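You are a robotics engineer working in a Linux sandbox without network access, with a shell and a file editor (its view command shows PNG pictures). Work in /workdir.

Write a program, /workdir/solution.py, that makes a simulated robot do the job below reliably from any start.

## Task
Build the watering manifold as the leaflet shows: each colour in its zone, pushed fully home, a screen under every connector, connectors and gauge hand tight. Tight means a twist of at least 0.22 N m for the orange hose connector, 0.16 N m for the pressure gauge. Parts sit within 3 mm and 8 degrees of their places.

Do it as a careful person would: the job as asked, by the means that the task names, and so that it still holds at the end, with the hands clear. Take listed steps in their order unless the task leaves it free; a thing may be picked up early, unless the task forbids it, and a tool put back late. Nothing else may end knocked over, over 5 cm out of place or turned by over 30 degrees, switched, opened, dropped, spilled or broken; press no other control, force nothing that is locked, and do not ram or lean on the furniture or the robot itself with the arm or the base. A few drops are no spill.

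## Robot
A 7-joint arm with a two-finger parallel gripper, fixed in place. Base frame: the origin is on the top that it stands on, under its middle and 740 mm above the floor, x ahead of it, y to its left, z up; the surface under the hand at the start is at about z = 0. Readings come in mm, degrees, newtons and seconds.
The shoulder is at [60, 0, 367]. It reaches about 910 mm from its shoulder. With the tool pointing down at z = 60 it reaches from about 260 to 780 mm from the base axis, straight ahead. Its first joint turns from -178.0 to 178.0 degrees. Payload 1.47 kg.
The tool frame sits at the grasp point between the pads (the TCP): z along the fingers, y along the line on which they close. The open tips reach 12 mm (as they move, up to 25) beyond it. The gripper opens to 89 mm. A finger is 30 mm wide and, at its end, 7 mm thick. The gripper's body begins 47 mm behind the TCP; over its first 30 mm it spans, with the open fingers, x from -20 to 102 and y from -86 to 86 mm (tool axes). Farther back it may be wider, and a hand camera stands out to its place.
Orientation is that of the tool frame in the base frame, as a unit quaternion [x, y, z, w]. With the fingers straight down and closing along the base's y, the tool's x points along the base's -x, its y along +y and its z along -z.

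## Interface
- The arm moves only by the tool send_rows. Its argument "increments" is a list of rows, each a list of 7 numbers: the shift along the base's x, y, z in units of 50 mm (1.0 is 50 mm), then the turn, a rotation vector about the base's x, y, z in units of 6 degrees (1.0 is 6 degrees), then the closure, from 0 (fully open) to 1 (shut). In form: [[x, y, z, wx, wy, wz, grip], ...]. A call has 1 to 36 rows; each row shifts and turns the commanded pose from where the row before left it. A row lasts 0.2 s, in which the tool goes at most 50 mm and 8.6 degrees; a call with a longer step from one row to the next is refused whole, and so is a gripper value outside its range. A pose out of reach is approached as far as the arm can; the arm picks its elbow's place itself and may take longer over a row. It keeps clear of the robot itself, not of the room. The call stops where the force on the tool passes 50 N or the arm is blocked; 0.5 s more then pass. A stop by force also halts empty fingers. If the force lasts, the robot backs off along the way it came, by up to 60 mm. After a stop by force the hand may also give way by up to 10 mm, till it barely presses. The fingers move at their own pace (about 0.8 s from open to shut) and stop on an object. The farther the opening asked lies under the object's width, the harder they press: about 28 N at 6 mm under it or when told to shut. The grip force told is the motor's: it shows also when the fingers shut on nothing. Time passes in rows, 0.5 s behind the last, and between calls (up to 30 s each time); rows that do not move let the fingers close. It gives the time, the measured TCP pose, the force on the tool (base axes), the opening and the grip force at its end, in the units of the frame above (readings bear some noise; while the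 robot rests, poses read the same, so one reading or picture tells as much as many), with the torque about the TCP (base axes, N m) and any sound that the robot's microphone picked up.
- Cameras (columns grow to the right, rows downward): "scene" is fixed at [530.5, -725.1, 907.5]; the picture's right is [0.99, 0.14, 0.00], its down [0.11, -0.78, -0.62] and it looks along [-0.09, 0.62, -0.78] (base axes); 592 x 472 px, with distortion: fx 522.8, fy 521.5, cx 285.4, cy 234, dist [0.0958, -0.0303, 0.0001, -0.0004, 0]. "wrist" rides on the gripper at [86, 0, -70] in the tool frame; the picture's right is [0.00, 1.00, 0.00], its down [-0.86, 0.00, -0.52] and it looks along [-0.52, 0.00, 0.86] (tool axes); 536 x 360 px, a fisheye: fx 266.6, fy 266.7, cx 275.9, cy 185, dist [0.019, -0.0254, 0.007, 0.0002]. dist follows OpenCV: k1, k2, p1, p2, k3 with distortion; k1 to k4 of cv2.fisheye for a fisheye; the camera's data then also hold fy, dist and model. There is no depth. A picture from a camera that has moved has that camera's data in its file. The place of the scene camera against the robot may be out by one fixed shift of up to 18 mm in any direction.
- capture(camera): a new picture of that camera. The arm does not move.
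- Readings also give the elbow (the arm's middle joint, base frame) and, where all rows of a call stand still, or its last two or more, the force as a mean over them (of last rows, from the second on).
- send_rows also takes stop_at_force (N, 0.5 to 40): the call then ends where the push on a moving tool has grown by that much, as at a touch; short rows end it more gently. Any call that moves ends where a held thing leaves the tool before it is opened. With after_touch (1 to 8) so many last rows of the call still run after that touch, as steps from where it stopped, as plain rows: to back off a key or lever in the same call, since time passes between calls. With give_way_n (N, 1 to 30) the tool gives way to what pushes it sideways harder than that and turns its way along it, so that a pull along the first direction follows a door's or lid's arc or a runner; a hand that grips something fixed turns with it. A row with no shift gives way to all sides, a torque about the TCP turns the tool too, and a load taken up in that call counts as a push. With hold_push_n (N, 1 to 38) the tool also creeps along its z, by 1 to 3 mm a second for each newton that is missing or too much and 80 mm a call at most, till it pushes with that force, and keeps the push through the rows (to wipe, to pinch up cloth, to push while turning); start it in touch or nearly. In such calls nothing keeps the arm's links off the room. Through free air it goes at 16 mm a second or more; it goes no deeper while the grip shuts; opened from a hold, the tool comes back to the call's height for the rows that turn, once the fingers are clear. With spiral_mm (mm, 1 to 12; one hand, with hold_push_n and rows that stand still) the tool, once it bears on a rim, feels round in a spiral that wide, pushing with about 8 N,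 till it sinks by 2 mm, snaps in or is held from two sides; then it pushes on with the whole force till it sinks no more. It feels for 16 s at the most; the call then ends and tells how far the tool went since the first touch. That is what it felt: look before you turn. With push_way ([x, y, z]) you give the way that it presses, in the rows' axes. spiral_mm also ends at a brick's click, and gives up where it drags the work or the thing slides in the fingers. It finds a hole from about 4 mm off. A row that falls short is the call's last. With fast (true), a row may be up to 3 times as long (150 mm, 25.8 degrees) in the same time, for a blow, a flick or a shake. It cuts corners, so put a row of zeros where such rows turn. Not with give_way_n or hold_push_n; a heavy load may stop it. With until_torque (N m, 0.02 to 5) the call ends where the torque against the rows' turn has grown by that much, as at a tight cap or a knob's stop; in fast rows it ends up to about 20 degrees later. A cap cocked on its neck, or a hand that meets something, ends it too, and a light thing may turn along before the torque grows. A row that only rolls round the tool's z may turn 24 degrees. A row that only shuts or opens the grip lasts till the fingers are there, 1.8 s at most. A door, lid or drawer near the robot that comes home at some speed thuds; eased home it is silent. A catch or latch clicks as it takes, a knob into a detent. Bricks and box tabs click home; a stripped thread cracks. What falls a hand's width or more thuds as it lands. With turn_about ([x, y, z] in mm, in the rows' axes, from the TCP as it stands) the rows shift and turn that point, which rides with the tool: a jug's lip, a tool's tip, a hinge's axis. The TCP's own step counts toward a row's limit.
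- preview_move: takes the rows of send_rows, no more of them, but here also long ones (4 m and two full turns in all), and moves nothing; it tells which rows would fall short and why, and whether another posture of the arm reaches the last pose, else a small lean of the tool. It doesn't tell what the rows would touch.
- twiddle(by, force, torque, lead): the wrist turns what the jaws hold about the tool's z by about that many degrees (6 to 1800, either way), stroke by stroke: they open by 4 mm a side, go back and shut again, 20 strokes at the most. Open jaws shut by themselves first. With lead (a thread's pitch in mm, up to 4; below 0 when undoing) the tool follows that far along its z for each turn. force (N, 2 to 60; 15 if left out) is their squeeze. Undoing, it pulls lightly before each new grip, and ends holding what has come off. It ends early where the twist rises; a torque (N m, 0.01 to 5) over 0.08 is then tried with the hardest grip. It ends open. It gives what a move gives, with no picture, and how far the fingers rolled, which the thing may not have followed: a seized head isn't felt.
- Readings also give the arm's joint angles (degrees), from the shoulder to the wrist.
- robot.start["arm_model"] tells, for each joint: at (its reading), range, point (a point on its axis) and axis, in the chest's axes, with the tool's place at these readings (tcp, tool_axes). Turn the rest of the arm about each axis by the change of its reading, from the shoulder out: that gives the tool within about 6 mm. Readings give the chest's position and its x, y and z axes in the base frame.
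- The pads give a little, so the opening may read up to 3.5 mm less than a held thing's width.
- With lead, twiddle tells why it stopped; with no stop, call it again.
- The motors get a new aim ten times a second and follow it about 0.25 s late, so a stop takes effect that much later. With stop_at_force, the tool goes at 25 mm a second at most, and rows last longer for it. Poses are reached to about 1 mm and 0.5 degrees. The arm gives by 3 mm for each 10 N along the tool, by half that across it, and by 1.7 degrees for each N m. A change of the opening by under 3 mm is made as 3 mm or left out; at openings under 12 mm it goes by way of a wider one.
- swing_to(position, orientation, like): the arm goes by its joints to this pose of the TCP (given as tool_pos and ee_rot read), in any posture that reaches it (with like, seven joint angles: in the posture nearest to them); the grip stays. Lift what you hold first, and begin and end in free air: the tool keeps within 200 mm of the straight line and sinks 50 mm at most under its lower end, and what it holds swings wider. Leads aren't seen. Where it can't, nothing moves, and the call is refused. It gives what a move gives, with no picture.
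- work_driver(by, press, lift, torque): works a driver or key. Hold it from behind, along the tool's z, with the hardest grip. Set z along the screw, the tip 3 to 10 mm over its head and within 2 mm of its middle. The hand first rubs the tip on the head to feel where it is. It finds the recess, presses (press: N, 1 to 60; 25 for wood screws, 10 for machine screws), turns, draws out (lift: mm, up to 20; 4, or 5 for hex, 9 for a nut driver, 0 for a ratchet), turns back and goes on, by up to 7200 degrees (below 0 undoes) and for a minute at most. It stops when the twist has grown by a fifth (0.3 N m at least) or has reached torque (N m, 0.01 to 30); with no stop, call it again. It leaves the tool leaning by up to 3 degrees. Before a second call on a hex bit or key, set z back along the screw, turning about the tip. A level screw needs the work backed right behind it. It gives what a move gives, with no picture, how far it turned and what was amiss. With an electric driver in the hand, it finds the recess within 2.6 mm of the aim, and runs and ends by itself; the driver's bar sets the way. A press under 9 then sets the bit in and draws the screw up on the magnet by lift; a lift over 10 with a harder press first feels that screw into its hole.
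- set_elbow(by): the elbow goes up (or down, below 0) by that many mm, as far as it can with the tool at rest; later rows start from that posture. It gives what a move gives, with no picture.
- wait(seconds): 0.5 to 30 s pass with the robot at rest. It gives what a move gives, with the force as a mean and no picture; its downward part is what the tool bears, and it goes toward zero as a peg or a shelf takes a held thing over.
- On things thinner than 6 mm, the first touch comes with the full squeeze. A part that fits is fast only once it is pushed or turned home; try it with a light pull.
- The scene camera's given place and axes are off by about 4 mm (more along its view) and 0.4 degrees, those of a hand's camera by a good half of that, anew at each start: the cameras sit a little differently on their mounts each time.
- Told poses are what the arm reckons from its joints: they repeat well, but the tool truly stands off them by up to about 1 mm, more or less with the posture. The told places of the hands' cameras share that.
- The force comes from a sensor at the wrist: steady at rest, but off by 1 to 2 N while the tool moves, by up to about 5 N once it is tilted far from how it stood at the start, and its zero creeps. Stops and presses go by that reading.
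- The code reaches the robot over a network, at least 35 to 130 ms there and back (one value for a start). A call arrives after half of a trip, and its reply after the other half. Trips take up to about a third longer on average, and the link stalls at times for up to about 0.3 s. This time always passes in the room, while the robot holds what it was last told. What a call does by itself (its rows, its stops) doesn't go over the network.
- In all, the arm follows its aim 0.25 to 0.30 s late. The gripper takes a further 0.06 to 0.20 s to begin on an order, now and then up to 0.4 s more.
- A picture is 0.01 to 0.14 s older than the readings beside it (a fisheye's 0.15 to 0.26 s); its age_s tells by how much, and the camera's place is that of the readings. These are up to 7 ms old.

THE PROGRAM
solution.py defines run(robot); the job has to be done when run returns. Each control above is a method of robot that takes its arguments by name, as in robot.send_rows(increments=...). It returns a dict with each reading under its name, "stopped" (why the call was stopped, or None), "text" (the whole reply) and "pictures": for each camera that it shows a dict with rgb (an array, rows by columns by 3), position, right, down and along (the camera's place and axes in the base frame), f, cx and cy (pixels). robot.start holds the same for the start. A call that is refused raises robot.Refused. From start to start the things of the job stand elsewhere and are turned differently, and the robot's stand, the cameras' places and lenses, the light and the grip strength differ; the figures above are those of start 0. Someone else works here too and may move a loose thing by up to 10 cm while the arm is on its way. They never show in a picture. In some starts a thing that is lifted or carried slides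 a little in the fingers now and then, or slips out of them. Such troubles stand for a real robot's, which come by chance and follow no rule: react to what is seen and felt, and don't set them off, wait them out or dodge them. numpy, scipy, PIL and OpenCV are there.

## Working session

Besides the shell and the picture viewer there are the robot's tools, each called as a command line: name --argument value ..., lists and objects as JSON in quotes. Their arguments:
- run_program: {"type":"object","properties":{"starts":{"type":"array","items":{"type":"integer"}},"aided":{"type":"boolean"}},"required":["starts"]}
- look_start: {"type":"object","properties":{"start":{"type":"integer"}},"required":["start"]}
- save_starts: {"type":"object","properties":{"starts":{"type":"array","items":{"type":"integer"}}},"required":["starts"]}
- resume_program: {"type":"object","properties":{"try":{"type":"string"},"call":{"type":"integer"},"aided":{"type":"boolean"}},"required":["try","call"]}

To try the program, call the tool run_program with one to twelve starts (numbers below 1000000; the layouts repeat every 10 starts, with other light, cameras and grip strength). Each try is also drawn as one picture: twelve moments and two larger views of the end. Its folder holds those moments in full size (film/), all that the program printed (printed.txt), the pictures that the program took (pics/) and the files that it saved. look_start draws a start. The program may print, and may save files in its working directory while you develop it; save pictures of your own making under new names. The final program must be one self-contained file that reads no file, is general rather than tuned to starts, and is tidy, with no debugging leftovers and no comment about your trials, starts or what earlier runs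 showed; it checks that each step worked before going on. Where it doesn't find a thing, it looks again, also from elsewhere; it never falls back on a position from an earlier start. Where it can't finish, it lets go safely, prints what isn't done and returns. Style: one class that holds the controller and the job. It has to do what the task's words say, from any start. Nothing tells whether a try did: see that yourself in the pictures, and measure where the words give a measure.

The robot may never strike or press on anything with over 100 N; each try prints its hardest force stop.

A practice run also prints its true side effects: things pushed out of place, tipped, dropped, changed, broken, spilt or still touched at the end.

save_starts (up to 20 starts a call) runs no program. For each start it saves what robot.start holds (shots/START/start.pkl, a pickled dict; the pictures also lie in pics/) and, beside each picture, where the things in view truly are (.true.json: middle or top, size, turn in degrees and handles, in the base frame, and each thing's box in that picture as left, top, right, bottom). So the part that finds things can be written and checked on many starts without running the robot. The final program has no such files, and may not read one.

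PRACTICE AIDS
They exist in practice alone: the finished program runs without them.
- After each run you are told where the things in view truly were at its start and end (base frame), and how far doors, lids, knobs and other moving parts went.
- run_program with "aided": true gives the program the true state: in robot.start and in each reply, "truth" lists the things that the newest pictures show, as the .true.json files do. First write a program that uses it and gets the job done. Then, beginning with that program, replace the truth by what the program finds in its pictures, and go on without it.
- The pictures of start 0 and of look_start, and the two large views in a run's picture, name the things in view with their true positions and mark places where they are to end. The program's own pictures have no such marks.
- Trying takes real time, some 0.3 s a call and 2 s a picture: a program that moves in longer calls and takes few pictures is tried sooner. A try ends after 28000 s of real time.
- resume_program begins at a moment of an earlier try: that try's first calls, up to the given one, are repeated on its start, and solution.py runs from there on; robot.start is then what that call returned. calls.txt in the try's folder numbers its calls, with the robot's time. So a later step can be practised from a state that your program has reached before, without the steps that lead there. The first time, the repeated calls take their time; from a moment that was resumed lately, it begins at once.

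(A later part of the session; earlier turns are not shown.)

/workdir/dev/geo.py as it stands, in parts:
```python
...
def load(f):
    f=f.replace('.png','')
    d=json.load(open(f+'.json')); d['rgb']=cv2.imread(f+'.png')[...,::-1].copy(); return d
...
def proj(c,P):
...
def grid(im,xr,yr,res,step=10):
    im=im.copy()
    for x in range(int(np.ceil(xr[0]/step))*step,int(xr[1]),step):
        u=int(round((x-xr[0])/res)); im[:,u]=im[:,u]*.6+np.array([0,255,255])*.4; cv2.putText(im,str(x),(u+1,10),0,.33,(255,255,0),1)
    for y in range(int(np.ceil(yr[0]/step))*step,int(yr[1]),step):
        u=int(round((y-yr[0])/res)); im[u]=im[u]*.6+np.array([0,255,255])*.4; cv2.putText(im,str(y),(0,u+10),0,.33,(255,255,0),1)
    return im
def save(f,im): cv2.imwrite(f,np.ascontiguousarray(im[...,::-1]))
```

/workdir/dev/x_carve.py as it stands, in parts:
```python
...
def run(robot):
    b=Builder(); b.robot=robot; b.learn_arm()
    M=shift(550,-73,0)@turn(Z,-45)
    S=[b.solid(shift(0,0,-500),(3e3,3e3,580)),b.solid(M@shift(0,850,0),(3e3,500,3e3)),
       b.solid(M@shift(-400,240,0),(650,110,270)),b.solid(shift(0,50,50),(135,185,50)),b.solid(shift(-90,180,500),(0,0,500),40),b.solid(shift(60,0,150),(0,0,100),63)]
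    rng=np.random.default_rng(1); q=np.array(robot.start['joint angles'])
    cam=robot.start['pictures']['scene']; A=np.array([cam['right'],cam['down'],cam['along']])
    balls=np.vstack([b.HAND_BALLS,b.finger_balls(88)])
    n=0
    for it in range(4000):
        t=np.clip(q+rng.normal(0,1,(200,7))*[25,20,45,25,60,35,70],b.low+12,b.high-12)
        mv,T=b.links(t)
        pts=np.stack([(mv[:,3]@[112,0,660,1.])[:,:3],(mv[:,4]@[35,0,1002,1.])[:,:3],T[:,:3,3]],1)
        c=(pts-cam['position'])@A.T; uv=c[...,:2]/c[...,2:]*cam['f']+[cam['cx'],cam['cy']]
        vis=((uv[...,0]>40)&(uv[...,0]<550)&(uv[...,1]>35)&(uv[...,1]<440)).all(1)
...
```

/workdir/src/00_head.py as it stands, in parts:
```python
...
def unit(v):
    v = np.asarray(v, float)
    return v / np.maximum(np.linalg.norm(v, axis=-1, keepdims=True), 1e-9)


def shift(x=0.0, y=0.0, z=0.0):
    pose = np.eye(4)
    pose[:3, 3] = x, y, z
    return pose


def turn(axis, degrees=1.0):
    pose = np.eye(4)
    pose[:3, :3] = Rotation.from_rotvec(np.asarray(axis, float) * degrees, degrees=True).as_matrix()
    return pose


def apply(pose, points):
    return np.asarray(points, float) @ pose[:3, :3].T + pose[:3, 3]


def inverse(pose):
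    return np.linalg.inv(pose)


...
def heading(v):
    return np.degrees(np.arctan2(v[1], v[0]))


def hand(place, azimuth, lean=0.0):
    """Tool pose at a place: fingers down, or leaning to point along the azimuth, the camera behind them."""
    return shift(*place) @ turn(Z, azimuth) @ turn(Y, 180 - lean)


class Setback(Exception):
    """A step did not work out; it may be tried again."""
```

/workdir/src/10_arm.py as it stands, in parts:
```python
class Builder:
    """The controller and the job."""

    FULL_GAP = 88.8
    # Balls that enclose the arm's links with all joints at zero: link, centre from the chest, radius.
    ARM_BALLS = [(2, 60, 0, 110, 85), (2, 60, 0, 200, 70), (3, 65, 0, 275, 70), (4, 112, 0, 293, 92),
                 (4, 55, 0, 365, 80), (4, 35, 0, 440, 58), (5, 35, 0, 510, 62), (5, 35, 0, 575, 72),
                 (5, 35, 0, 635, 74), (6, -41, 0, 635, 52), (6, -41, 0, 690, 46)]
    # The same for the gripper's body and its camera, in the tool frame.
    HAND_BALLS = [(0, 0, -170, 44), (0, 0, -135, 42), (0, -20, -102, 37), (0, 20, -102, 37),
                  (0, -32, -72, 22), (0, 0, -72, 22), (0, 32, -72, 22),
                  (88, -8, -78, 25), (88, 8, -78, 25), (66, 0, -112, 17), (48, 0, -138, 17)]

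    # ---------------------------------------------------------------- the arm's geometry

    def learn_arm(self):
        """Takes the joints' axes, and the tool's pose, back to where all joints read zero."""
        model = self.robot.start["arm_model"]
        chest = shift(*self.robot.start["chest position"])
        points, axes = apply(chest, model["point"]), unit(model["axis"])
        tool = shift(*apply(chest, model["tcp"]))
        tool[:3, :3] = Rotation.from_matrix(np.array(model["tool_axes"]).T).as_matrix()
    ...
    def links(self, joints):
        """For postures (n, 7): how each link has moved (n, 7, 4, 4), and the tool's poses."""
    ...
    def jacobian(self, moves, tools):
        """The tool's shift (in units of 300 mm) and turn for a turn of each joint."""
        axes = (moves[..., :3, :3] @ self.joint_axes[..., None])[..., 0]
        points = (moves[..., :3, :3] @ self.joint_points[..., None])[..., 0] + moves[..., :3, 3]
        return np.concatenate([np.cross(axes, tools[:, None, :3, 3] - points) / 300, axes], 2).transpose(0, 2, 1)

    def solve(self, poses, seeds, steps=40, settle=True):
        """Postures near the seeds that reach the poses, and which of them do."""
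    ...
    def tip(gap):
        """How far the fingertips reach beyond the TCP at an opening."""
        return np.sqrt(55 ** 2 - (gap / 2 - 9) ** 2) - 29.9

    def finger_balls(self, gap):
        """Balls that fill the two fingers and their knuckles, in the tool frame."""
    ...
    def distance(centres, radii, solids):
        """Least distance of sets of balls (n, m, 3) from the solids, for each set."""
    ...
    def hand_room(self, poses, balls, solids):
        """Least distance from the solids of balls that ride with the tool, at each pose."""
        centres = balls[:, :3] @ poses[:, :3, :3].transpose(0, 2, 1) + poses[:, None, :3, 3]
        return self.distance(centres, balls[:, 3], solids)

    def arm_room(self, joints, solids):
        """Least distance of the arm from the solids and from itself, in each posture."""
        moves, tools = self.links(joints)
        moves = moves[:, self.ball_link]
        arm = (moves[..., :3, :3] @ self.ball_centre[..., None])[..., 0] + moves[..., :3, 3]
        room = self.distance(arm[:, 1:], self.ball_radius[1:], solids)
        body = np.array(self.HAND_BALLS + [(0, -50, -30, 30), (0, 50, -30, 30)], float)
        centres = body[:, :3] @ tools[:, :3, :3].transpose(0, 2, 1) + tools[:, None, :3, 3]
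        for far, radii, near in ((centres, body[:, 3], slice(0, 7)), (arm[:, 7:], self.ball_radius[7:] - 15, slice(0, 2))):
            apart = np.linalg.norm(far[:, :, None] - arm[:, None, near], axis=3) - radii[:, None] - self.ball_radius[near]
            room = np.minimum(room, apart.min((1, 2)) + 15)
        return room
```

```bash
cd /workdir; ls src dev runs; head -70 runs/005_start3/printed.txt | cut -c1-200
```

```text
dev:
base0.py
geo.py
kin0.py
m1.py
m2.py
m3.py
mont.py
t1.py
x_carve.py

runs:
002_start1
003_start2
004_start2
005_start3

src:
00_head.py
10_arm.py
2.0 dq [-0.64 -0.03  0.93  0.08 -0.32 -0.32  0.19] dp [-0.01  0.46 -0.22] None
clock: 2.0
tool_pos: [672.5, 11.9, 448.5]
ee_rot: [-0.315, 0.829, 0.326, 0.327]
contact_force: [0.1, -0.4, -0.5]
torque: [0.09, -0.04, 0.02]
finger_gap: 88.7
grasp_force: 0.0
joint angles: [-28.1, 16.9, 14.5, 91.7, 54.0, 70.6, 105.2]
elbow: [184.1, -52.1, 633.0]
chest position: [-0.1, -0.1, 366.9]
chest axes: [[1.0, 0.0001, 0.0], [-0.0001, 1.0, 0.0], [0.0, 0.0, 1.0]]
6.3 dq [-0.31 -0.01  0.44 -0.27 -0.37  0.27  0.28] dp [ 0.53  0.56 -0.02] None
10.8 dq [-0.22  0.33 -1.31 -0.08 -5.16 -0.27  5.69] dp [-0.26 -0.81 -0.45] None
14.9 dq [-0.14 -0.44 -0.87  0.68 -7.34 -0.33  7.18] dp [ 0.04  0.14 -0.51] None
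17.9 dq [ 0.49 -0.27  0.66  0.66 -0.84 -0.03 -0.15] dp [-0.35 -0.03  0.  ] None
21.8 dq [ 0.39  0.14 -0.3   0.93  0.72 -0.25 -0.43] dp [-0.55 -0.79  0.24] None
25.3 dq [-1.2  -0.54  3.81 -1.66  5.93 -0.08 -8.64] dp [-2.   -2.37  0.54] None
29.9 dq [-32.03 -10.21  96.03 -15.65 -37.44 -20.1  -59.52] dp [-0.13  0.04  1.04] None
33.4 dq [-0.14 -1.36 -4.74  1.21  1.99  0.68  3.23] dp [-0.37 -0.39  0.59] None
36.2 dq [-0.18 -1.07 -7.91  0.98  6.   -0.09  2.23] dp [-0.12 -0.42  0.5 ] None
39.5 dq [ 0.71 -0.23 -6.65 -1.4   5.4   0.69  1.37] dp [-0.26  0.4   0.86] None
44.2 dq [-0.49  0.41  1.74  0.35  0.09  0.22 -1.39] dp [-0.39  0.14  0.35] None
48.5 dq [ 1.89 -2.13 -5.68  0.37  5.86 -2.15 -2.14] dp [ 0.2  -0.1   0.33] None
51.8 dq [ 0.64 -0.31 -1.12 -0.32 -0.15 -0.85  0.84] dp [-0.36 -0.26  0.24] None
55.9 dq [ 0.18 -3.44 -3.76  0.86  6.38 -2.98 -3.  ] dp [-0.44 -0.62 -0.53] None
59.0 dq [ 0.19  0.05 -0.32 -0.67 -0.84  0.18  1.2 ] dp [ 1.03 -0.16  0.25] None
62.2 dq [ 0.16  0.04 -0.15 -0.08  0.17 -0.12 -0.2 ] dp [ 0.2   0.1  -0.77] None
64.9 dq [-11.28 -29.8  -44.32   3.86  55.3  -27.66 -13.4 ] dp [-1.05 -0.8   0.33] None
73.0 dq [ 166.68 -141.18 -186.06   26.47  218.06   66.3  -193.7 ] dp [-0.08 -0.46 -0.29] None
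77.9 dq [-0.14 -0.39  0.45  0.17 -0.56 -0.62  0.08] dp [-0.35  0.2  -0.16] None
81.6 dq [-2.59 -1.54  4.35  0.48 -3.48 -1.73  1.77] dp [1.1  1.3  0.66] None
86.9 dq [-2.65 -4.58  7.11 -0.71 -2.75 -1.94 -5.35] dp [-0.13 -0.47 -0.62] None
91.8 dq [-0.83  0.4  -1.4   0.97  2.98 -0.73 -1.4 ] dp [-0.25  0.12 -0.83] None
95.2 dq [ 0.02  0.3  -0.78  0.05  0.29  0.3   0.5 ] dp [ 0.19 -0.26 -0.82] None
99.4 dq [ 0.17  0.26 -0.41 -0.7   2.12  0.39 -1.56] dp [ 0.18 -0.53 -0.62] None
104.1 dq [ 0.35  0.57 -1.55 -0.9   1.72 -0.19 -0.27] dp [0.2  0.16 0.48] None
109.5 dq [-0.38 -0.46  3.12  0.8  -3.82 -0.47  0.88] dp [-1.23 -1.64  0.18] None
113.7 dq [-0.09  0.64 -1.74 -0.32  2.04 -0.63 -0.3 ] dp [-0.36 -0.8   0.39] None
116.6 dq [-0.07 -0.38  3.62 -0.15 -3.63  0.46 -0.1 ] dp [ 0.26 -0.51 -0.31] None
121.0 dq [-10.71  11.17   2.54  24.4    5.32   3.21   9.77] dp [ 0.62  0.16 -0.69] None
124.2 dq [-0.09  0.76 -2.82  0.03  3.1  -0.31  0.99] dp [-1.4  -0.28 -1.94] None
127.2 dq [ 1.68  1.92 -3.66 -0.26  2.6  -0.7   1.55] dp [ 0.6  -0.39 -1.17] None
131.0 dq [  0.16  10.86 -12.09  -1.05  14.9   -4.41   7.7 ] dp [ 0.77  0.86 -0.08] None
134.9 dq [-0.86  1.23 -2.83 -0.26  2.81 -1.12  0.2 ] dp [0.88 1.41 1.09] None
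138.4 dq [-0.58  0.71 -2.49  0.55  2.18 -1.04 -0.33] dp [1.25 0.82 0.07] None
143.4 dq [ 0.51 -1.29  4.19 -0.27 -3.27 -0.56  1.5 ] dp [ 0.05 -0.22 -0.24] None
147.8 dq [-0.51  0.39 -1.96  0.95  2.09 -0.68  0.19] dp [0.77 0.79 0.59] None
152.6 dq [ 0.35 -0.55  4.6  -1.1  -4.16  0.21  0.49] dp [ 0.25  0.47 -0.01] None
156.4 dq [ 1.07 -1.46  5.69 -0.63 -5.7  -1.83  0.  ] dp [0.13 0.31 0.14] None
159.9 dq [ 0.6   1.08 -5.63 -1.1   6.31  1.35 -0.9 ] dp [-0.62 -0.47  0.11] None
162.9 dq [ 0.37  0.32 -1.63 -0.39  3.26 -0.02 -1.96] dp [-0.03 -0.11 -0.01] None
166.4 dq [ 0.57 -0.23  0.01 -0.8   0.13  0.06 -0.6 ] dp [-0.23  0.68  0.16] None
REF [ 115.2  -51.  -116.9    8.2  -81.7   48.2  162.4] [ 132.95  -38.69 -163.     42.84 -136.34   73.61  163.  ] it found no way there; nothing moved
169.4 dq [ 0.74 -0.44  6.37 -0.9  -6.55  0.53 -0.2 ] dp [ 1.61  2.48 -1.03] None
172.5 dq [-0.01  1.19 -2.29 -0.16  2.36 -0.74 -0.4 ] dp [0.29 0.56 0.06] None
175.8 dq [-0.04  0.06 -0.05 -0.02 -0.19  0.12  0.2 ] dp [-0.28 -0.18 -0.14] None
181.2 dq [ -1.61  10.38  -6.82  -2.5   24.42   6.45 -15.3 ] dp [ 0.03  0.74 -0.48] None
0 [714.5, -296.9, 501.7] [0.344, 0.442, 0.715, 0.418] [0.1, -1.3, 0.1] 183.4
0 [714.5, -296.9, 501.7] [0.344, 0.442, 0.715, 0.418] [0.2, -1.3, 0.0] 184.2
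0 [714.5, -296.9, 501.7] [0.344, 0.442, 0.715, 0.418] [0.2, -1.3, 0.1] 185.1
0.2 [714.5, -296.9, 501.7] [0.344, 0.442, 0.715, 0.418] [0.2, -1.2, 0.2] 186.0
0.2 [715.2, -296.8, 501.7] [0.344, 0.442, 0.715, 0.418] [0.8, -1.8, 0.6] 186.8
0.2 [715.4, -296.7, 501.6] [0.344, 0.442, 0.715, 0.418] [0.1, -1.0, 0.2] 187.7
0.2 [715.4, -296.7, 501.6] [0.344, 0.442, 0.715, 0.418] [0.1, -1.3, 0.1] 188.6
-0.2 [715.4, -296.6, 501.6] [0.344, 0.442, 0.715, 0.418] [0.1, -1.0, 0.0] 189.4
-0.2 [715.4, -296.6, 501.6] [0.344, 0.442, 0.715, 0.418] [0.2, -1.1, 0.1] 190.3
-0.2 [715.4, -296.7, 501.6] [0.344, 0.442, 0.715, 0.418] [0.4, -1.2, 0.0] 191.2
-0.2 [714.4, -296.8, 501.4] [0.344, 0.442, 0.715, 0.418] [0.3, -1.1, 0.2] 192.1
1 [716.0, -296.9, 501.4] [0.343, 0.442, 0.716, 0.418] [0.0, -1.1, 0.0] 192.9
```

```bash
cd /workdir; cat > dev/t2.py <<'E'
import sys,re; sys.path.insert(0,'dev')
from geo import *
import pickle,time,glob
exec(open('src/00_head.py').read()+open('src/10_arm.py').read())
class Rb: pass
d=pickle.load(open('shots/3/start.pkl','rb')); b=Builder(); b.robot=Rb(); b.robot.start=d; b.learn_arm()
D=[np.load(f) for f in sorted(glob.glob('runs/005_start3/c*.npz'))]
Q=np.array([x['q'] for x in D]); I=np.array([x['rgb'] for x in D]).astype(np.float32)
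dq=[np.array(re.search(r'dq \[(.*?)\]',l).group(1).split(),float) for l in open('runs/005_start3/printed.txt') if ' dq ' in l]
for i,(q,e) in enumerate(zip(Q,dq)):
    if np.abs(e).max()>7: print(i,'from',Q[i-1],'want',(q-e).round(),'err',e.round())
bg=np.percentile(I,35,axis=0)
g=np.array([np.median(i/(bg+1)) for i in I]); I/=g[:,None,None,None]; bg=np.median(I,0)
def chroma(i): i=cv2.GaussianBlur(i,(0,0),1)+8; return np.log(i[...,0]/i[...,2]),np.log(i.sum(-1))
cb,lb=chroma(bg)
ms=[]
for i in I:
    c,l=chroma(i); wood=cb>.5
    sure_bg=wood&(c>cb-.15)&(l>lb-.7) | (~wood)&(np.abs(l-lb)<.02)&(lb<np.log(3*110))
    ms.append(cv2.erode(sure_bg.astype(np.uint8),np.ones((3,3))))
np.savez('v/carve.npz',ms=np.array(ms),Q=Q)
save('v/a.png',np.vstack([np.hstack([(I[k]*(1-.7*ms[k][...,None])).clip(0,255).astype(np.uint8) for k in ks]) for ks in ((3,8,14),(22,30,38))]))
E
python3 dev/t2.py
```

```text
3 from [ -3.3  63.4 -78.   89.3  -2.1 -15.2 -40.9] want [ -12.   74.  -63.   74.   22.   -9. -146.] err [-0. -0. -1.  1. -7. -0.  7.]
6 from [  -7.9   86.3  -83.7   41.5  -21.1  -37.2 -121.6] want [-21.  68. -63.  59.  22. -16. -52.] err [-1. -1.  4. -2.  6. -0. -9.]
7 from [-22.3  67.9 -58.8  57.6  28.  -15.9 -60.7] want [ 16.  79. -70.  61.  55. -33. -35.] err [-32. -10.  96. -16. -37. -20. -60.]
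9 from [-55.1  59.   68.   37.3  36.1 -35.8 -33.1] want [-41.  75.  73.  20.   7. -47. -69.] err [-0. -1. -8.  1.  6. -0.  2.]
17 from [-71.9  85.4  66.5  69.9 -55.8   6.6 162.8] want [-72. 106. 132.  69. -92.  59. 163.] err [-11. -30. -44.   4.  55. -28. -13.]
18 from [-83.3  76.2  87.9  72.8 -36.7  31.8 149.6] want [ -88.   85.   81.   64. -112.  -31.  163.] err [ 167. -141. -186.   26.  218.   66. -194.]
21 from [ 109.5  -48.9 -136.8   81.7   35.3   62.2  116.3] want [ 109.  -60. -123.   72.  159.   43.  138.] err [-3. -5.  7. -1. -3. -2. -5.]
29 from [ 151.   -85.4 -111.    15.2  -82.8   83.9  162.9] want [ 138.  -62. -139.    9. -114.   97.   80.] err [-11.  11.   3.  24.   5.   3.  10.]
32 from [ 114.3  -40.8 -116.    78.9 -160.4   90.8  125.6] want [ 109.  -70.  -83.   76. -163.  100.  163.] err [  0.  11. -12.  -1.  15.  -4.   8.]
45 from [ 110.   -97.1  -86.1   45.1 -118.    19.1  163.2] want [ 93. -95. -75.  96.  26.  15. 163.] err [ -2.  10.  -7.  -2.  24.   6. -15.]
```

View /workdir/v/a.png

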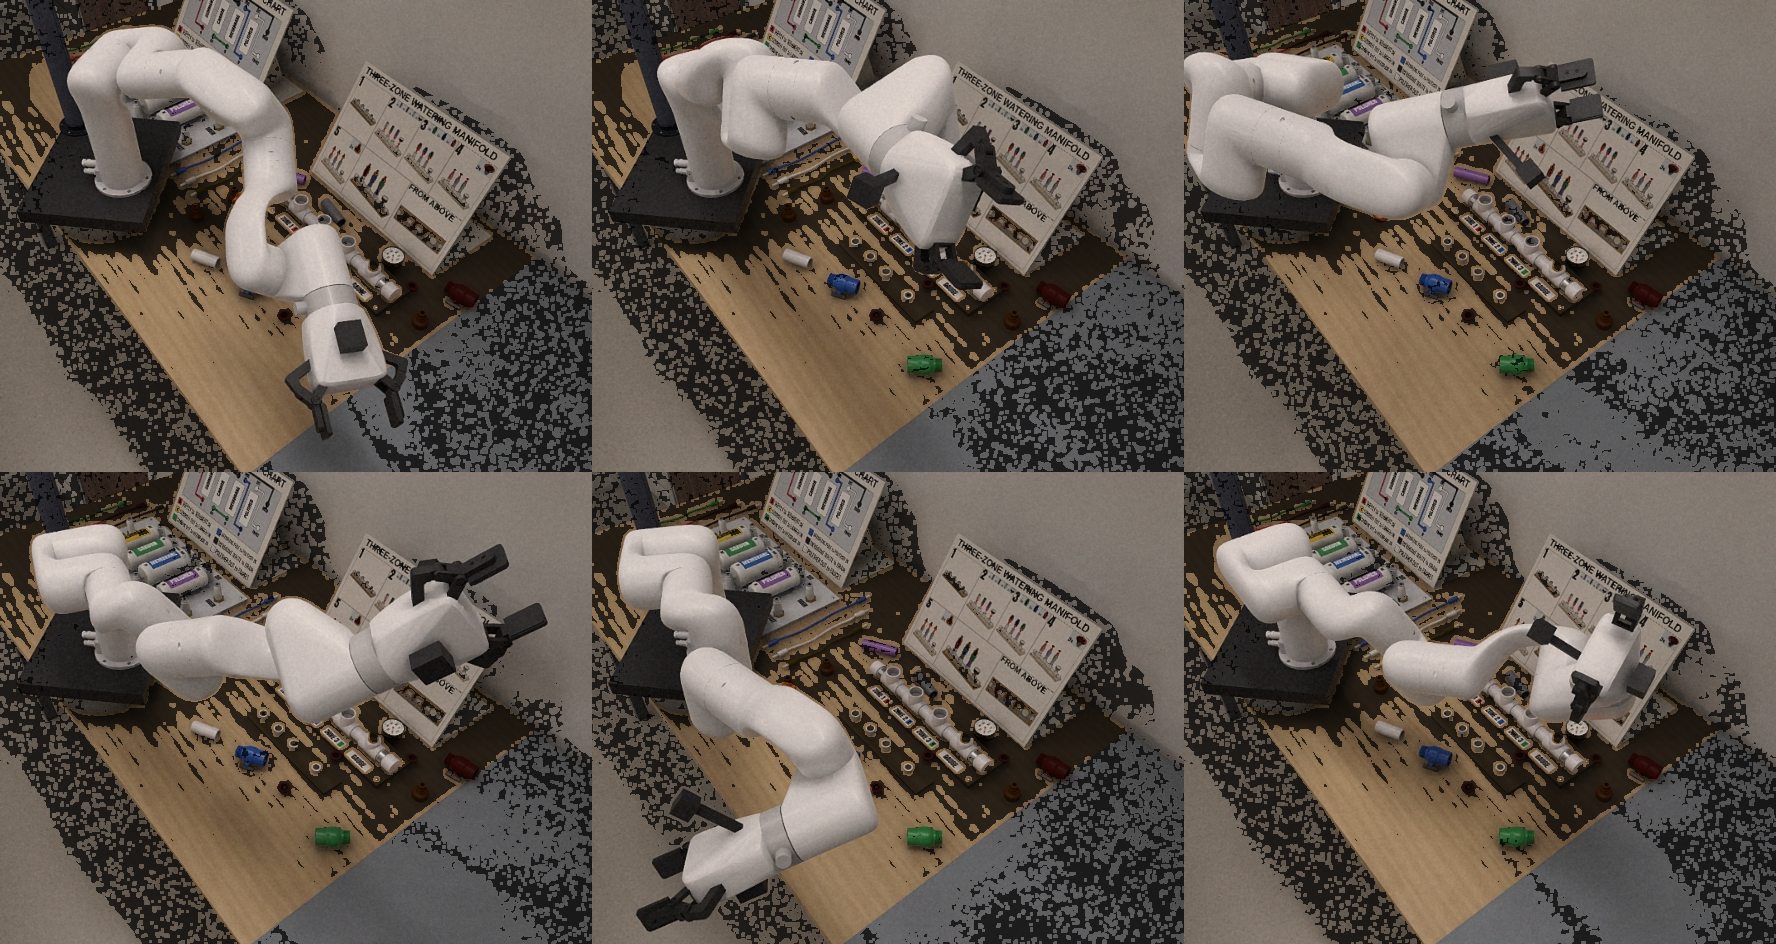

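```bash
cd /workdir; cat > dev/t2.py <<'E'
import sys,re; sys.path.insert(0,'dev')
from geo import *
import pickle,time,glob
exec(open('src/00_head.py').read()+open('src/10_arm.py').read())
class Rb: pass
d=pickle.load(open('shots/3/start.pkl','rb')); b=Builder(); b.robot=Rb(); b.robot.start=d; b.learn_arm()
D=[np.load(f) for f in sorted(glob.glob('runs/005_start3/c*.npz'))]
Q=np.array([x['q'] for x in D]); I=np.array([x['rgb'] for x in D]).astype(np.float32)
dq=[np.array(re.search(r'dq \[(.*?)\]',l).group(1).split(),float) for l in open('runs/005_start3/printed.txt') if ' dq ' in l]
def stats(a,c):
    P=b.links(a+np.linspace(0,1,30)[:,None]*(c-a))[1][:,:3,3]; u=unit(P[-1]-P[0]); r=P-P[0]
    return round(min(P[0,2],P[-1,2])-P[:,2].min()), round(np.linalg.norm(r-(r@u)[:,None]*u,axis=1).max())
for i,(q,e) in enumerate(zip(Q,dq)):
    if i and (np.abs(e).max()>9 or stats(Q[i-1],q-e)[0]>30): print(i,np.abs(e).max(),'sink,stray want',stats(Q[i-1],q-e),'got',stats(Q[i-1],q), 'sv',np.linalg.svd(b.jacobian(*b.links((q-e)[None]))[0])[1][-1].round(3))
I=np.array([cv2.GaussianBlur(i,(0,0),1)+8 for i in I])
I/=np.array([np.median(i[300:,500:]) for i in I])[:,None,None,None]
C=np.log(I[...,0]/I[...,2]);L=np.log(I.sum(-1)); cb=np.percentile(C,80,axis=0); lb=np.percentile(L,35,axis=0)
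ms=((cb>.42)&(C>cb-.12)&(C>.38)&(L>lb-.5))|((cb<.42)&(np.abs(L-lb)<.09)&(lb<np.log(3*1.35))&(lb>np.log(3*.6)))
c=dict(d['pictures']['scene']); 
mv,T=b.links(Q)
# camera shift from the manifold's ports
import itertools
ims=[]
best=None
def score(cc):
    s=0
    pts=np.array([[0,y,z] for y in(-25,0,25) for z in(-60,-100,-170)]+[[86,0,-75],[0,48,5],[0,-48,5],[0,70,-45],[0,-70,-45]],float)
    for k in range(len(Q)):
        uv=proj(cc,apply(T[k],pts)).round().astype(int); ok=(uv>=0).all(1)&(uv<[592,472]).all(1); s+=ms[k][uv[ok,1],uv[ok,0]].sum()
    return s
res=sorted((score({**c,'position':c['position']+np.array(o)}),o) for o in itertools.product(range(-16,17,4),repeat=3))
print(res[:6]); c['position']=c['position']+np.mean([r[1] for r in res[:10]],0)
for link,(lo,hi) in {2:((-70,-160,-70),(200,160,330)),3:((-50,-160,180),(220,160,400)),4:((-80,-170,200),(220,170,520)),5:((-90,-150,420),(160,150,730)),6:((-130,-110,540),(130,110,760)),7:((-100,-100,-200),(130,100,30))}.items():
    g=np.stack(np.meshgrid(*[np.arange(a,z,5.) for a,z in zip(lo,hi)],indexing='ij'),-1); P=g.reshape(-1,3)+([0,0,367] if link<7 else 0)
    v=np.zeros(len(P));n=np.zeros(len(P))
    for k in range(len(Q)):
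        uv=proj(c,apply(mv[k,link-1] if link<7 else T[k],P)).round().astype(int); ok=(uv>=0).all(1)&(uv<[592,472]).all(1)
        v[ok]+=ms[k][uv[ok,1],uv[ok,0]]; n+=ok
    occ=((v<=(2 if link==7 else 3))&(n>10)).reshape(g.shape[:3])
    for ax,xr in ((1,(lo[0],hi[0])),(0,(lo[1],hi[1]))):
        im=np.repeat((np.minimum(occ.sum(ax),4).T*60).astype(np.uint8)[...,None],3,2); im=cv2.resize(im,None,fx=6,fy=6,interpolation=0)
        im=grid(im,(xr[0],xr[1]-5),(lo[2],hi[2]-5),5/6,40); ims.append(np.pad(im,((0,490-im.shape[0]),(0,6),(0,0))))
r=[np.hstack(ims[:6]),np.hstack(ims[6:])];w=max(x.shape[1] for x in r)
save('v/a.png',np.vstack([np.pad(x,((0,0),(0,w-x.shape[1]),(0,0))) for x in r]))
E
python3 dev/t2.py
```

```text
7 96.03 sink,stray want (1, 41) got (71, 98) sv 0.116
17 55.3 sink,stray want (0, 84) got (0, 16) sv 0.295
18 218.06 sink,stray want (0, 77) got (89, 492) sv 0.115
29 24.4 sink,stray want (0, 72) got (0, 63) sv 0.073
32 14.9 sink,stray want (0, 18) got (0, 5) sv 0.329
45 24.42 sink,stray want (0, 32) got (0, 32) sv 0.353
[(np.int64(2), (8, -4, -16)), (np.int64(5), (8, -16, -4)), (np.int64(5), (8, -12, -8)), (np.int64(5), (8, -8, -12)), (np.int64(5), (12, -12, -8)), (np.int64(5), (12, -4, -16))]
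```

View /workdir/v/a.png

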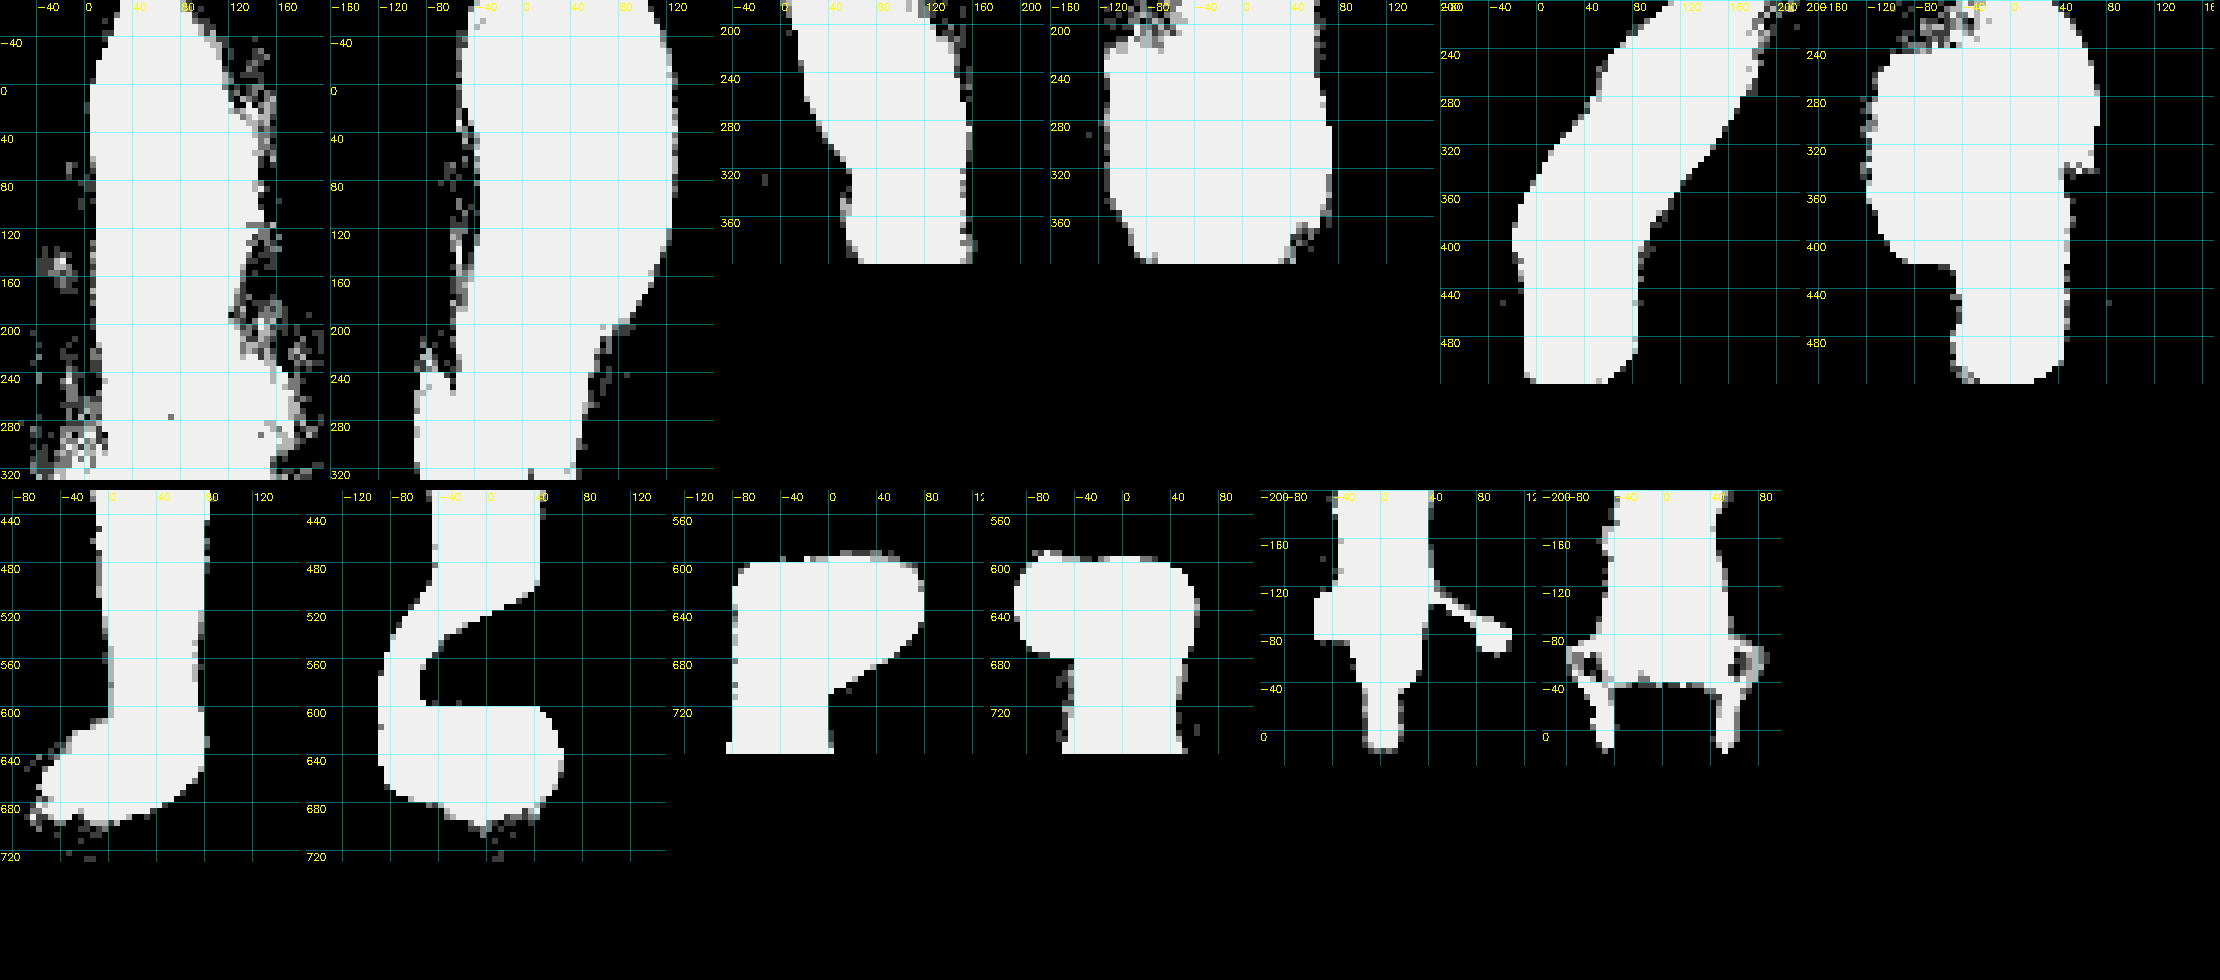

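```bash
cd /workdir; python3 - <<'E'
s=open('src/10_arm.py').read()
a=s.index('    ARM_BALLS'); b=s.index('    # ------')
s=s[:a]+'''    ARM_BALLS = [(2, 60, 70, 10, 65), (2, 60, 65, 100, 65), (2, 60, 30, 180, 70), (3, 80, 5, 260, 65),
                 (4, 112, 20, 293, 60), (4, 112, -70, 293, 62), (4, 45, -70, 365, 65), (4, 35, 0, 385, 58),
                 (4, 35, 0, 445, 54), (5, 35, -5, 495, 52), (5, 35, -60, 565, 42), (5, 35, -48, 635, 52),
                 (5, 35, 15, 635, 52), (6, -41, 0, 632, 52), (6, -41, 0, 685, 46)]
    # The same for the gripper's body and its camera, in the tool frame.
    HAND_BALLS = [(0, 0, -170, 46), (0, -12, -135, 41), (0, 12, -135, 41), (2, -22, -100, 37), (2, 22, -100, 37),
                  (4, -32, -66, 26), (4, 0, -66, 26), (4, 32, -66, 26), (-36, 0, -88, 24), (-36, 0, -104, 24),
                  (92, 0, -76, 24), (66, 0, -96, 13), (48, 0, -110, 13)]

'''+s[b:]
s=s.replace("self.distance(arm[:, 1:], self.ball_radius[1:], solids)","self.distance(arm, self.ball_radius, solids)")
s=s.replace("((centres, body[:, 3], slice(0, 7)), (arm[:, 7:], self.ball_radius[7:] - 15, slice(0, 2)))","((centres, body[:, 3], slice(0, 10)), (arm[:, 10:], self.ball_radius[10:], slice(0, 3)))")
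s=s.replace("apart.min((1, 2)) + 15)","apart.min((1, 2)) + 10)")
open('src/10_arm.py','w').write(s)
E
cat > src/20_move.py <<'E'
    # ---------------------------------------------------------------- moving

    def note(self, reply):
        """Keeps the readings of a reply."""
        self.reply = reply
        self.pose = shift(*reply["tool_pos"])
        self.pose[:3, :3] = Rotation.from_quat(reply["ee_rot"]).as_matrix()
        self.joints = np.array(reply["joint angles"], float)
        self.force = np.array(reply["contact_force"], float)
        self.gap = reply["finger_gap"]
        return reply

    def send(self, rows, **options):
        """Sends rows of (shift in mm, turn in degrees); tells why they were stopped, if they were."""
        rows = np.asarray(rows, float).reshape(-1, 6)
        for first in range(0, len(rows), 36):
            part = rows[first:first + 36]
            increments = [[*(row[:3] / 50).tolist(), *(row[3:] / 6).tolist(), self.closure] for row in part]
            reply = self.note(self.robot.send_rows(increments=increments, **options))
            for row in part:
                place = self.aim[:3, 3] + row[:3]
                self.aim = turn(row[3:]) @ self.aim
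                self.aim[:3, 3] = place
            if reply["stopped"] or options.keys() - {"stop_at_force"} or np.abs(self.aim - self.pose).max() > 4:
                self.aim = self.pose.copy()
            if reply["stopped"]:
                return reply["stopped"]
        return None

    @staticmethod
    def between(start, end):
        """The shift and turn from one pose to another."""
        spin = Rotation.from_matrix(end[:3, :3] @ start[:3, :3].T).as_rotvec(degrees=True)
        return np.r_[end[:3, 3] - start[:3, 3], spin]

    def line(self, *poses, step=35.0, **options):
        """Straight moves through the poses."""
        rows, last = [], self.aim
        for pose in poses:
            change = self.between(last, pose)
            count = int(max(np.linalg.norm(change[:3]) / step, np.linalg.norm(change[3:]) / min(7.5, step))) + 1
            rows += [change / count] * count
            last = pose
        return self.send(rows, **options)

    def glide(self, *poses, step=35.0):
        """Straight moves through free air."""
        stopped = self.line(*poses, step=step)
        if stopped:
            raise Setback(stopped)

    def trim(self, pose):
        """Takes up what the arm is left short of a pose that it was sent to."""
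        for _ in range(2):
            change = self.between(self.pose, pose)
            if np.linalg.norm(change[:3]) < 0.45 and np.linalg.norm(change[3:]) < 0.35:
                return
            self.send([np.clip(change, -4, 4)])

    def open_to(self, gap):
        self.closure = float(np.clip(1 - gap / self.FULL_GAP, 0, 1))
        self.send(np.zeros((2, 6)))

    def riding(self, gap=None):
        """Balls for all that rides with the tool: body, fingers and the held part."""
        balls = [self.HAND_BALLS, self.finger_balls(self.gap if gap is None else gap)]
        if self.held is not None and gap is None:
            balls.append(self.part_balls(self.held.kind, self.in_hand))
        return np.vstack(balls)

    def follow(self, joints, ways):
        """The postures (n, m, 7) that the arm goes through along ways of poses (n, m, 4, 4), and which work."""
        track, good = [], np.ones(len(joints), bool)
        for k in range(ways.shape[1]):
            ahead, reached = self.solve(ways[:, k], joints, steps=6, settle=False)
            good &= reached & (np.abs(ahead - joints).max(1) < 25)
            joints = ahead
            track.append(joints)
        return np.stack(track, 1), good

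    def strain(self, joints):
        """How awkward postures are: near the joints' limits, near a singularity, or twisted."""
        margin = np.minimum(joints - self.low, self.high - joints)
        least = np.linalg.svd(self.jacobian(*self.links(joints)), compute_uv=False)[:, -1]
        return ((np.maximum(0, 30 - margin) / 12) ** 2).sum(1) + (np.maximum(0, 0.25 - least) / 0.09) ** 2 \
            + (joints[:, 2] / 80) ** 2 + (joints[:, 4] / 130) ** 4 + (np.minimum(0, joints[:, 1] + 30) / 40) ** 2

    def choose(self, ways, costs, start=None, count=40):
        """Of ways (n, m, 4, 4) that suit the hand, the one that suits the arm best: cost, index, first posture."""
        start = self.joints if start is None else start
        solids, best = self.solids(), None
        order = np.argsort(costs)
        order = order[np.isfinite(np.asarray(costs)[order])]
        for first in range(0, min(len(order), 12 * count), count):
            if best is not None and best[0] < costs[order[first]] + 2.5:
                break
            index = np.repeat(order[first:first + count], 12)
            wrist = ways[index, 0, :3, 3] - 250 * ways[index, 0, :3, 2] - self.joint_points[0]
            seeds = self.random.normal([0, 10, 0, 115, 0, 45, 0], [10, 20, 30, 20, 55, 45, 90], (len(index), 7))
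            seeds[:, 0] += heading(wrist.T) - 0.7 * seeds[:, 2]
            seeds[::12] = start
            joints, good = self.solve(ways[index, 0], np.clip(seeds, self.low + 15, self.high - 15))
            index, joints = index[good], joints[good]
            if not len(index):
                continue
            track, good = self.follow(joints, ways[index])
            flat = track.reshape(-1, 7)
            room = self.arm_room(flat, solids).reshape(len(index), -1).min(1)
            total = np.asarray(costs)[index] + self.strain(flat).reshape(len(index), -1).max(1) \
                + (np.maximum(0, 50 - room) / 20) ** 2 + np.linalg.norm(joints - start, axis=1) / 200
            total[~good | (room < 10)] = np.inf
            k = np.argmin(total)
            if np.isfinite(total[k]) and (best is None or total[k] < best[0]):
                best = total[k], index[k], joints[k]
        return best

    def route(self, goal):
        """Postures to swing through on the way to a goal, clear of all that is known."""
        solids, balls = self.solids(), self.riding()

        def room(joints):
            return np.minimum(self.arm_room(joints, solids), self.hand_room(self.links(joints)[1], balls, solids))

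        ends = np.array([self.joints, goal])
        end_room, end_tools = room(ends), self.links(ends)[1]

        def clear(a, b):
            joints = a + np.linspace(0, 1, int(np.abs(b - a).max() / 3) + 3)[:, None] * (b - a)
            away = np.abs(joints[:, None] - ends).max(2)
            return np.all(room(joints) >= np.minimum(40, (end_room - 3 + 0.5 * away).min(1)))

        if clear(*ends):
            return [goal]
        lifted = np.array([shift(z=z) @ tool for z in (60, 130, 220) for tool in end_tools])
        lifted = self.solve(lifted, np.tile(ends, (3, 1)), steps=15)[0]
        for spread in (15, 30, 55):
            picks = self.random.integers(0, 3, (2, 70))
            mix = self.random.random((70, 1))
            nodes = mix * lifted[2 * picks[0]] + (1 - mix) * lifted[2 * picks[1] + 1]
            nodes[20:] += self.random.normal(0, spread, (50, 7))
            nodes = np.clip(nodes, self.low + 22, self.high - 22)
            nodes = np.vstack([ends, lifted, nodes[(room(nodes) > 50) & (self.strain(nodes) < 8)]])
            cost = np.linalg.norm(nodes[:, None] - nodes, axis=2) + 30
            checked = {}
            for _ in range(400):
                length, before = dijkstra(cost, indices=1, return_predecessors=True)
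                if not np.isfinite(length[0]):
                    break
                path = [0]
                while path[-1] != 1:
                    path.append(before[path[-1]])
                for a, b in zip(path, path[1:]):
                    if (a, b) not in checked:
                        checked[a, b] = checked[b, a] = clear(nodes[a], nodes[b])
                    if not checked[a, b]:
                        cost[a, b] = cost[b, a] = 0
                        break
                else:
                    return list(nodes[path[1:]])
        raise Setback("no clear way for the arm")

    def travel(self, goal):
        """Swings the arm to a posture, and plans anew if it ends up in another one."""
        for _ in range(5):
            for posture in self.route(goal):
                start = self.joints
                pieces = int(np.abs(posture - start).max() / 110) + 1
                if not all(self.swing(start + (posture - start) * (k + 1) / pieces) for k in range(pieces)):
                    break
            else:
                return
        raise Setback("the arm does not take the planned posture")

    def swing(self, posture):
        tool = self.links(posture[None])[1][0]
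        try:
            reply = self.robot.swing_to(position=tool[:3, 3].tolist(), like=posture.tolist(),
                                        orientation=Rotation.from_matrix(tool[:3, :3]).as_quat().tolist())
        except self.robot.Refused:
            return False
        self.note(reply)
        self.aim = self.pose.copy() if reply["stopped"] else tool
        if reply["stopped"]:
            raise Setback(reply["stopped"])
        return np.abs(self.joints - posture).max() < 20

E
cat > dev/x_common.py <<'E'
    # ---- dev only
    def __init__(self, robot, M):
        self.robot=robot; self.random=np.random.default_rng(0); self.held=None
        self.learn_arm(); self.note(robot.start); self.aim=self.pose.copy(); self.M=M
        self.closure=float(np.clip(1-self.gap/self.FULL_GAP,0,1)) if robot.start['grasp_force']<5 else 1.0
        self.extra=[]
    def solids(self):
        M=self.M; s=self.solid
        return [s(M@shift(0,0,-500),(3e3,3e3,500)),s(M@shift(0,850,0),(3e3,500,3e3)),
          s(M@shift(0,133,0)@turn(X,-26.8)@shift(0,60,148),(212,60,150)),s(M@shift(-760,150,0)@turn(X,-26.8)@shift(0,60,148),(245,60,150)),
          s(shift(0,52,85),(137,185,16)),s(shift(0,0,35),(0,0,35),135),s(shift(-90,180,500),(0,0,500),40),s(shift(60,0,200),(0,0,100),63),
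          s(M@shift(0,0,6),(185,50,6)),s(M@shift(0,0,34),(175,17,34))]+self.extra
    def part_balls(self,kind,pose):
        return np.array([[*apply(pose,(0,0,z)),20] for z in (10,35,60)])
    def show(self,t=''):
        r=self.reply; print(t,'t',r['clock'],r['tool_pos'],'F',r['contact_force'],'T',r['torque'],'gap',r['finger_gap'],r['grasp_force'],r['stopped'],[ (k,v) for k,v in r.items() if k not in STD])
    def truth(self,name):
        r=self.robot.capture(camera='wrist')
        for t in r.get('truth',[]):
            if name in t['name']: print('   truth',t['name'],t['centre'],t['yaw'],t['tilt'],t['foot_top_z'])
    def go(self,ways,costs=None):
        ways=np.array(ways); costs=np.zeros(len(ways)) if costs is None else np.array(costs,float)
        r=self.hand_room(ways[:,0],self.riding(),self.solids()); costs=np.where(r>3,costs,np.inf)
        c,i,q=self.choose(ways,costs); self.travel(q); print('go',round(c,1),i,q.round(),'err',(self.joints-q).round()); return i
STD={'stopped','text','clock','tool_pos','ee_rot','contact_force','torque','finger_gap','grasp_force','joint angles','elbow',"joints allow a turn about the tool's z of",'chest position','chest axes','truth','pictures'}
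np.set_printoptions(precision=2, suppress=True, linewidth=200)
class P: kind='x'
E
cat > dev/x_r.py <<'E'
def run(robot):
    b=Builder(robot,shift(460,63,-2)@turn(Z,180))
    b.open_to(50)
    G=[hand([587,323,-2+b.tip(27)+2],a) for a in (35,215)]
    i=b.go([[shift(z=60)@g,shift(z=30)@g,g] for g in G]); g=G[i]; b.truth('grey')
    b.glide(g); b.trim(g); b.show('at'); b.open_to(0); b.show('shut'); 
    # riser frame: top end toward the camera
    W=shift(587,323,11.35); W[:3,:3]=np.array([g[:3,2],-g[:3,1],g[:3,0]]).T; W=W@shift(z=-38)
    b.in_hand=inverse(b.pose)@W; b.held=P; print(b.in_hand)
    b.glide(shift(z=90)@g); b.truth('grey')
    T=[shift(500,63,66)@turn(Z,a)@inverse(b.in_hand) for a in range(0,360,15)]
    T=[t for t in T if t[1,2]<0.01]
    i=b.go([[shift(z=z)@t for z in (50,20,-20)] for t in T]); t=T[i]; print(t)
    b.glide(shift(z=6)@t); b.trim(shift(z=6)@t); b.show('over'); b.truth('grey')
    print(b.line(shift(z=-25)@t,step=1,stop_at_force=4)); b.show('touch'); print('depth',t[2,3]-b.pose[2,3]); b.truth('grey')
    for k in range(12):
        b.send([[0,0,-1.5,0,0,0],[0]*6,[0]*6]); b.show('d %.1f'%(t[2,3]-b.pose[2,3]))
        if b.force[2]>32: break
    b.truth('grey'); print(b.reply['text'])
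    b.open_to(50); b.held=None; b.show('open'); b.truth('grey')
    b.glide(b.aim@shift(z=-50), shift(z=60)@b.aim@shift(z=-50))
    b.open_to(0)
    T=[hand([500,63,66+76+b.tip(0)+5],a) for a in range(0,360,30)]
    i=b.go([[shift(z=z)@t for z in (30,0,-30)] for t in T]); t=T[i]; b.glide(t); b.truth('grey')
    print(b.line(shift(z=-35)@t,step=1,stop_at_force=3)); b.show('top %.1f'%(b.pose[2,3]-b.tip(0)))
    for k in range(22):
        b.send([[0,0,-1.5,0,0,0],[0]*6,[0]*6]); b.show('top %.1f'%(b.pose[2,3]-b.tip(0)))
        if b.force[2]>40: break
    b.glide(shift(z=30)@t); b.open_to(80); b.truth('grey')
E
cat src/00_head.py src/10_arm.py src/20_move.py dev/x_common.py dev/x_r.py > solution.py
```

```text
(no output)
```

run_program --starts '[2]' --aided true

```text
start 2: the program crashed; ended at 2 s after 1 calls; force stops 0; side effects: none; picture: runs/006_start2/film.png
truly, at the start (base frame, mm): filter screen middle [570.0, 243.0, 7.0], turned 10.0 degrees; filter screen middle [363.0, 126.0, 7.0], turned -149.0 degrees; filter screen middle [407.0, -24.0, 7.0], turned -169.0 degrees; white riser middle [711.0, 258.0, 11.0], turned -162.0 degrees; red shut-off valve middle [218.0, 172.0, 14.0], turned 81.0 degrees; orange hose connector middle [460.0, -5.0, 18.0], turned -70.0 degrees; grey riser middle [587.0, 323.0, 11.0], turned -55.0 degrees; blue shut-off valve middle [346.0, -20.0, 14.0], turned 1.0 degrees; orange hose connector middle [675.0, 72.0, 18.0], turned 149.0 degrees; purple riser middle [618.0, -6.0, 11.0], turned 94.0 degrees; green shut-off valve middle [294.0, 366.0, 14.0], turned 180.0 degrees; orange hose connector middle [459.0, 296.0, 18.0], turned 144.0 degrees; pressure gauge middle [317.0, 270.0, 20.0],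 turned 60.0 degrees; plywood screen holder middle [460.0, 183.0, 11.0], turned 180.0 degrees; manifold leaflet middle [460.0, -166.0, 131.0], turned -180.0 degrees
truly, at the end (base frame, mm): filter screen middle [570.0, 243.0, 7.0], turned 10.0 degrees; filter screen middle [363.0, 126.0, 7.0], turned -149.0 degrees; filter screen middle [407.0, -24.0, 7.0], turned -169.0 degrees; white riser middle [711.0, 258.0, 11.0], turned -162.0 degrees; red shut-off valve middle [218.0, 172.0, 14.0], turned 81.0 degrees; orange hose connector middle [460.0, -5.0, 18.0], turned -70.0 degrees; grey riser middle [587.0, 323.0, 11.0], turned -55.0 degrees; blue shut-off valve middle [346.0, -20.0, 14.0], turned 1.0 degrees; orange hose connector middle [675.0, 72.0, 18.0], turned 149.0 degrees; purple riser middle [618.0, -6.0, 11.0], turned 94.0 degrees; green shut-off valve middle [294.0, 366.0, 14.0], turned 180.0 degrees; orange hose connector middle [459.0, 296.0, 18.0], turned 144.0 degrees; pressure gauge middle [317.0, 270.0, 20.0], turned 60.0 degrees; plywood screen holder middle [460.0, 183.0, 11.0], turned 180.0 degrees; manifold leaflet middle [460.0, -166.0, 131.0], turned -180.0 degrees
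Traceback (most recent call last):
  File "solution.py", line 397, in run
    i=b.go([[shift(z=60)@g,shift(z=30)@g,g] for g in G]); g=G[i]; b.truth('grey')
  File "solution.py", line 389, in go
    c,i,q=self.choose(ways,costs); self.travel(q); print('go',round(c,1),i,q.round(),'err',(self.joints-q).round()); return i
    ^^^^^
TypeError: cannot unpack non-iterable NoneType object
```

```bash
cd /workdir; cut -c1-230 $(ls -d runs/* | tail -1)/printed.txt
```

```text
Traceback (most recent call last):
  File "solution.py", line 397, in run
    i=b.go([[shift(z=60)@g,shift(z=30)@g,g] for g in G]); g=G[i]; b.truth('grey')
  File "solution.py", line 389, in go
    c,i,q=self.choose(ways,costs); self.travel(q); print('go',round(c,1),i,q.round(),'err',(self.joints-q).round()); return i
    ^^^^^
TypeError: cannot unpack non-iterable NoneType object
```

```bash
cd /workdir; python3 - <<'E'
s=open('src/10_arm.py').read()
s=s.replace("ARM_BALLS = [(2, 60, 70, 10, 65), (2, 60, 65, 100, 65), (2, 60, 30, 180, 70), (3, 80, 5, 260, 65),","ARM_BALLS = [(1, 60, 0, -90, 60), (1, 60, 0, -10, 62),\n                 (2, 60, 70, 10, 65), (2, 60, 65, 100, 65), (2, 60, 30, 180, 70), (3, 80, 5, 260, 65),")
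s=s.replace("self.distance(arm, self.ball_radius, solids)","self.distance(arm[:, 3:], self.ball_radius[3:], solids)")
s=s.replace("((centres, body[:, 3], slice(0, 10)), (arm[:, 10:], self.ball_radius[10:], slice(0, 3)))","((centres, body[:, 3], slice(0, 12)), (arm[:, 12:], self.ball_radius[12:], slice(0, 5)))")
open('src/10_arm.py','w').write(s)
E
sed -i 's/s(shift(60,0,200),(0,0,100),63)/s(shift(60,0,170),(0,0,70),60)/' dev/x_common.py; python3 dev/t3.py | tail -1; cat src/00_head.py src/10_arm.py src/20_move.py dev/x_common.py dev/x_r.py > solution.py
cat > dev/last.sh <<'E'
#!/bin/bash
cut -c1-${1:-230} $(ls -d /workdir/runs/* | tail -1)/printed.txt
E
chmod +x dev/last.sh
```

```text
(np.float64(0.888403911880201), np.int64(1), array([ 48.12,  49.58, -20.73,  88.82,  22.11,  45.71, -16.51])) 0.015186548233032227
```

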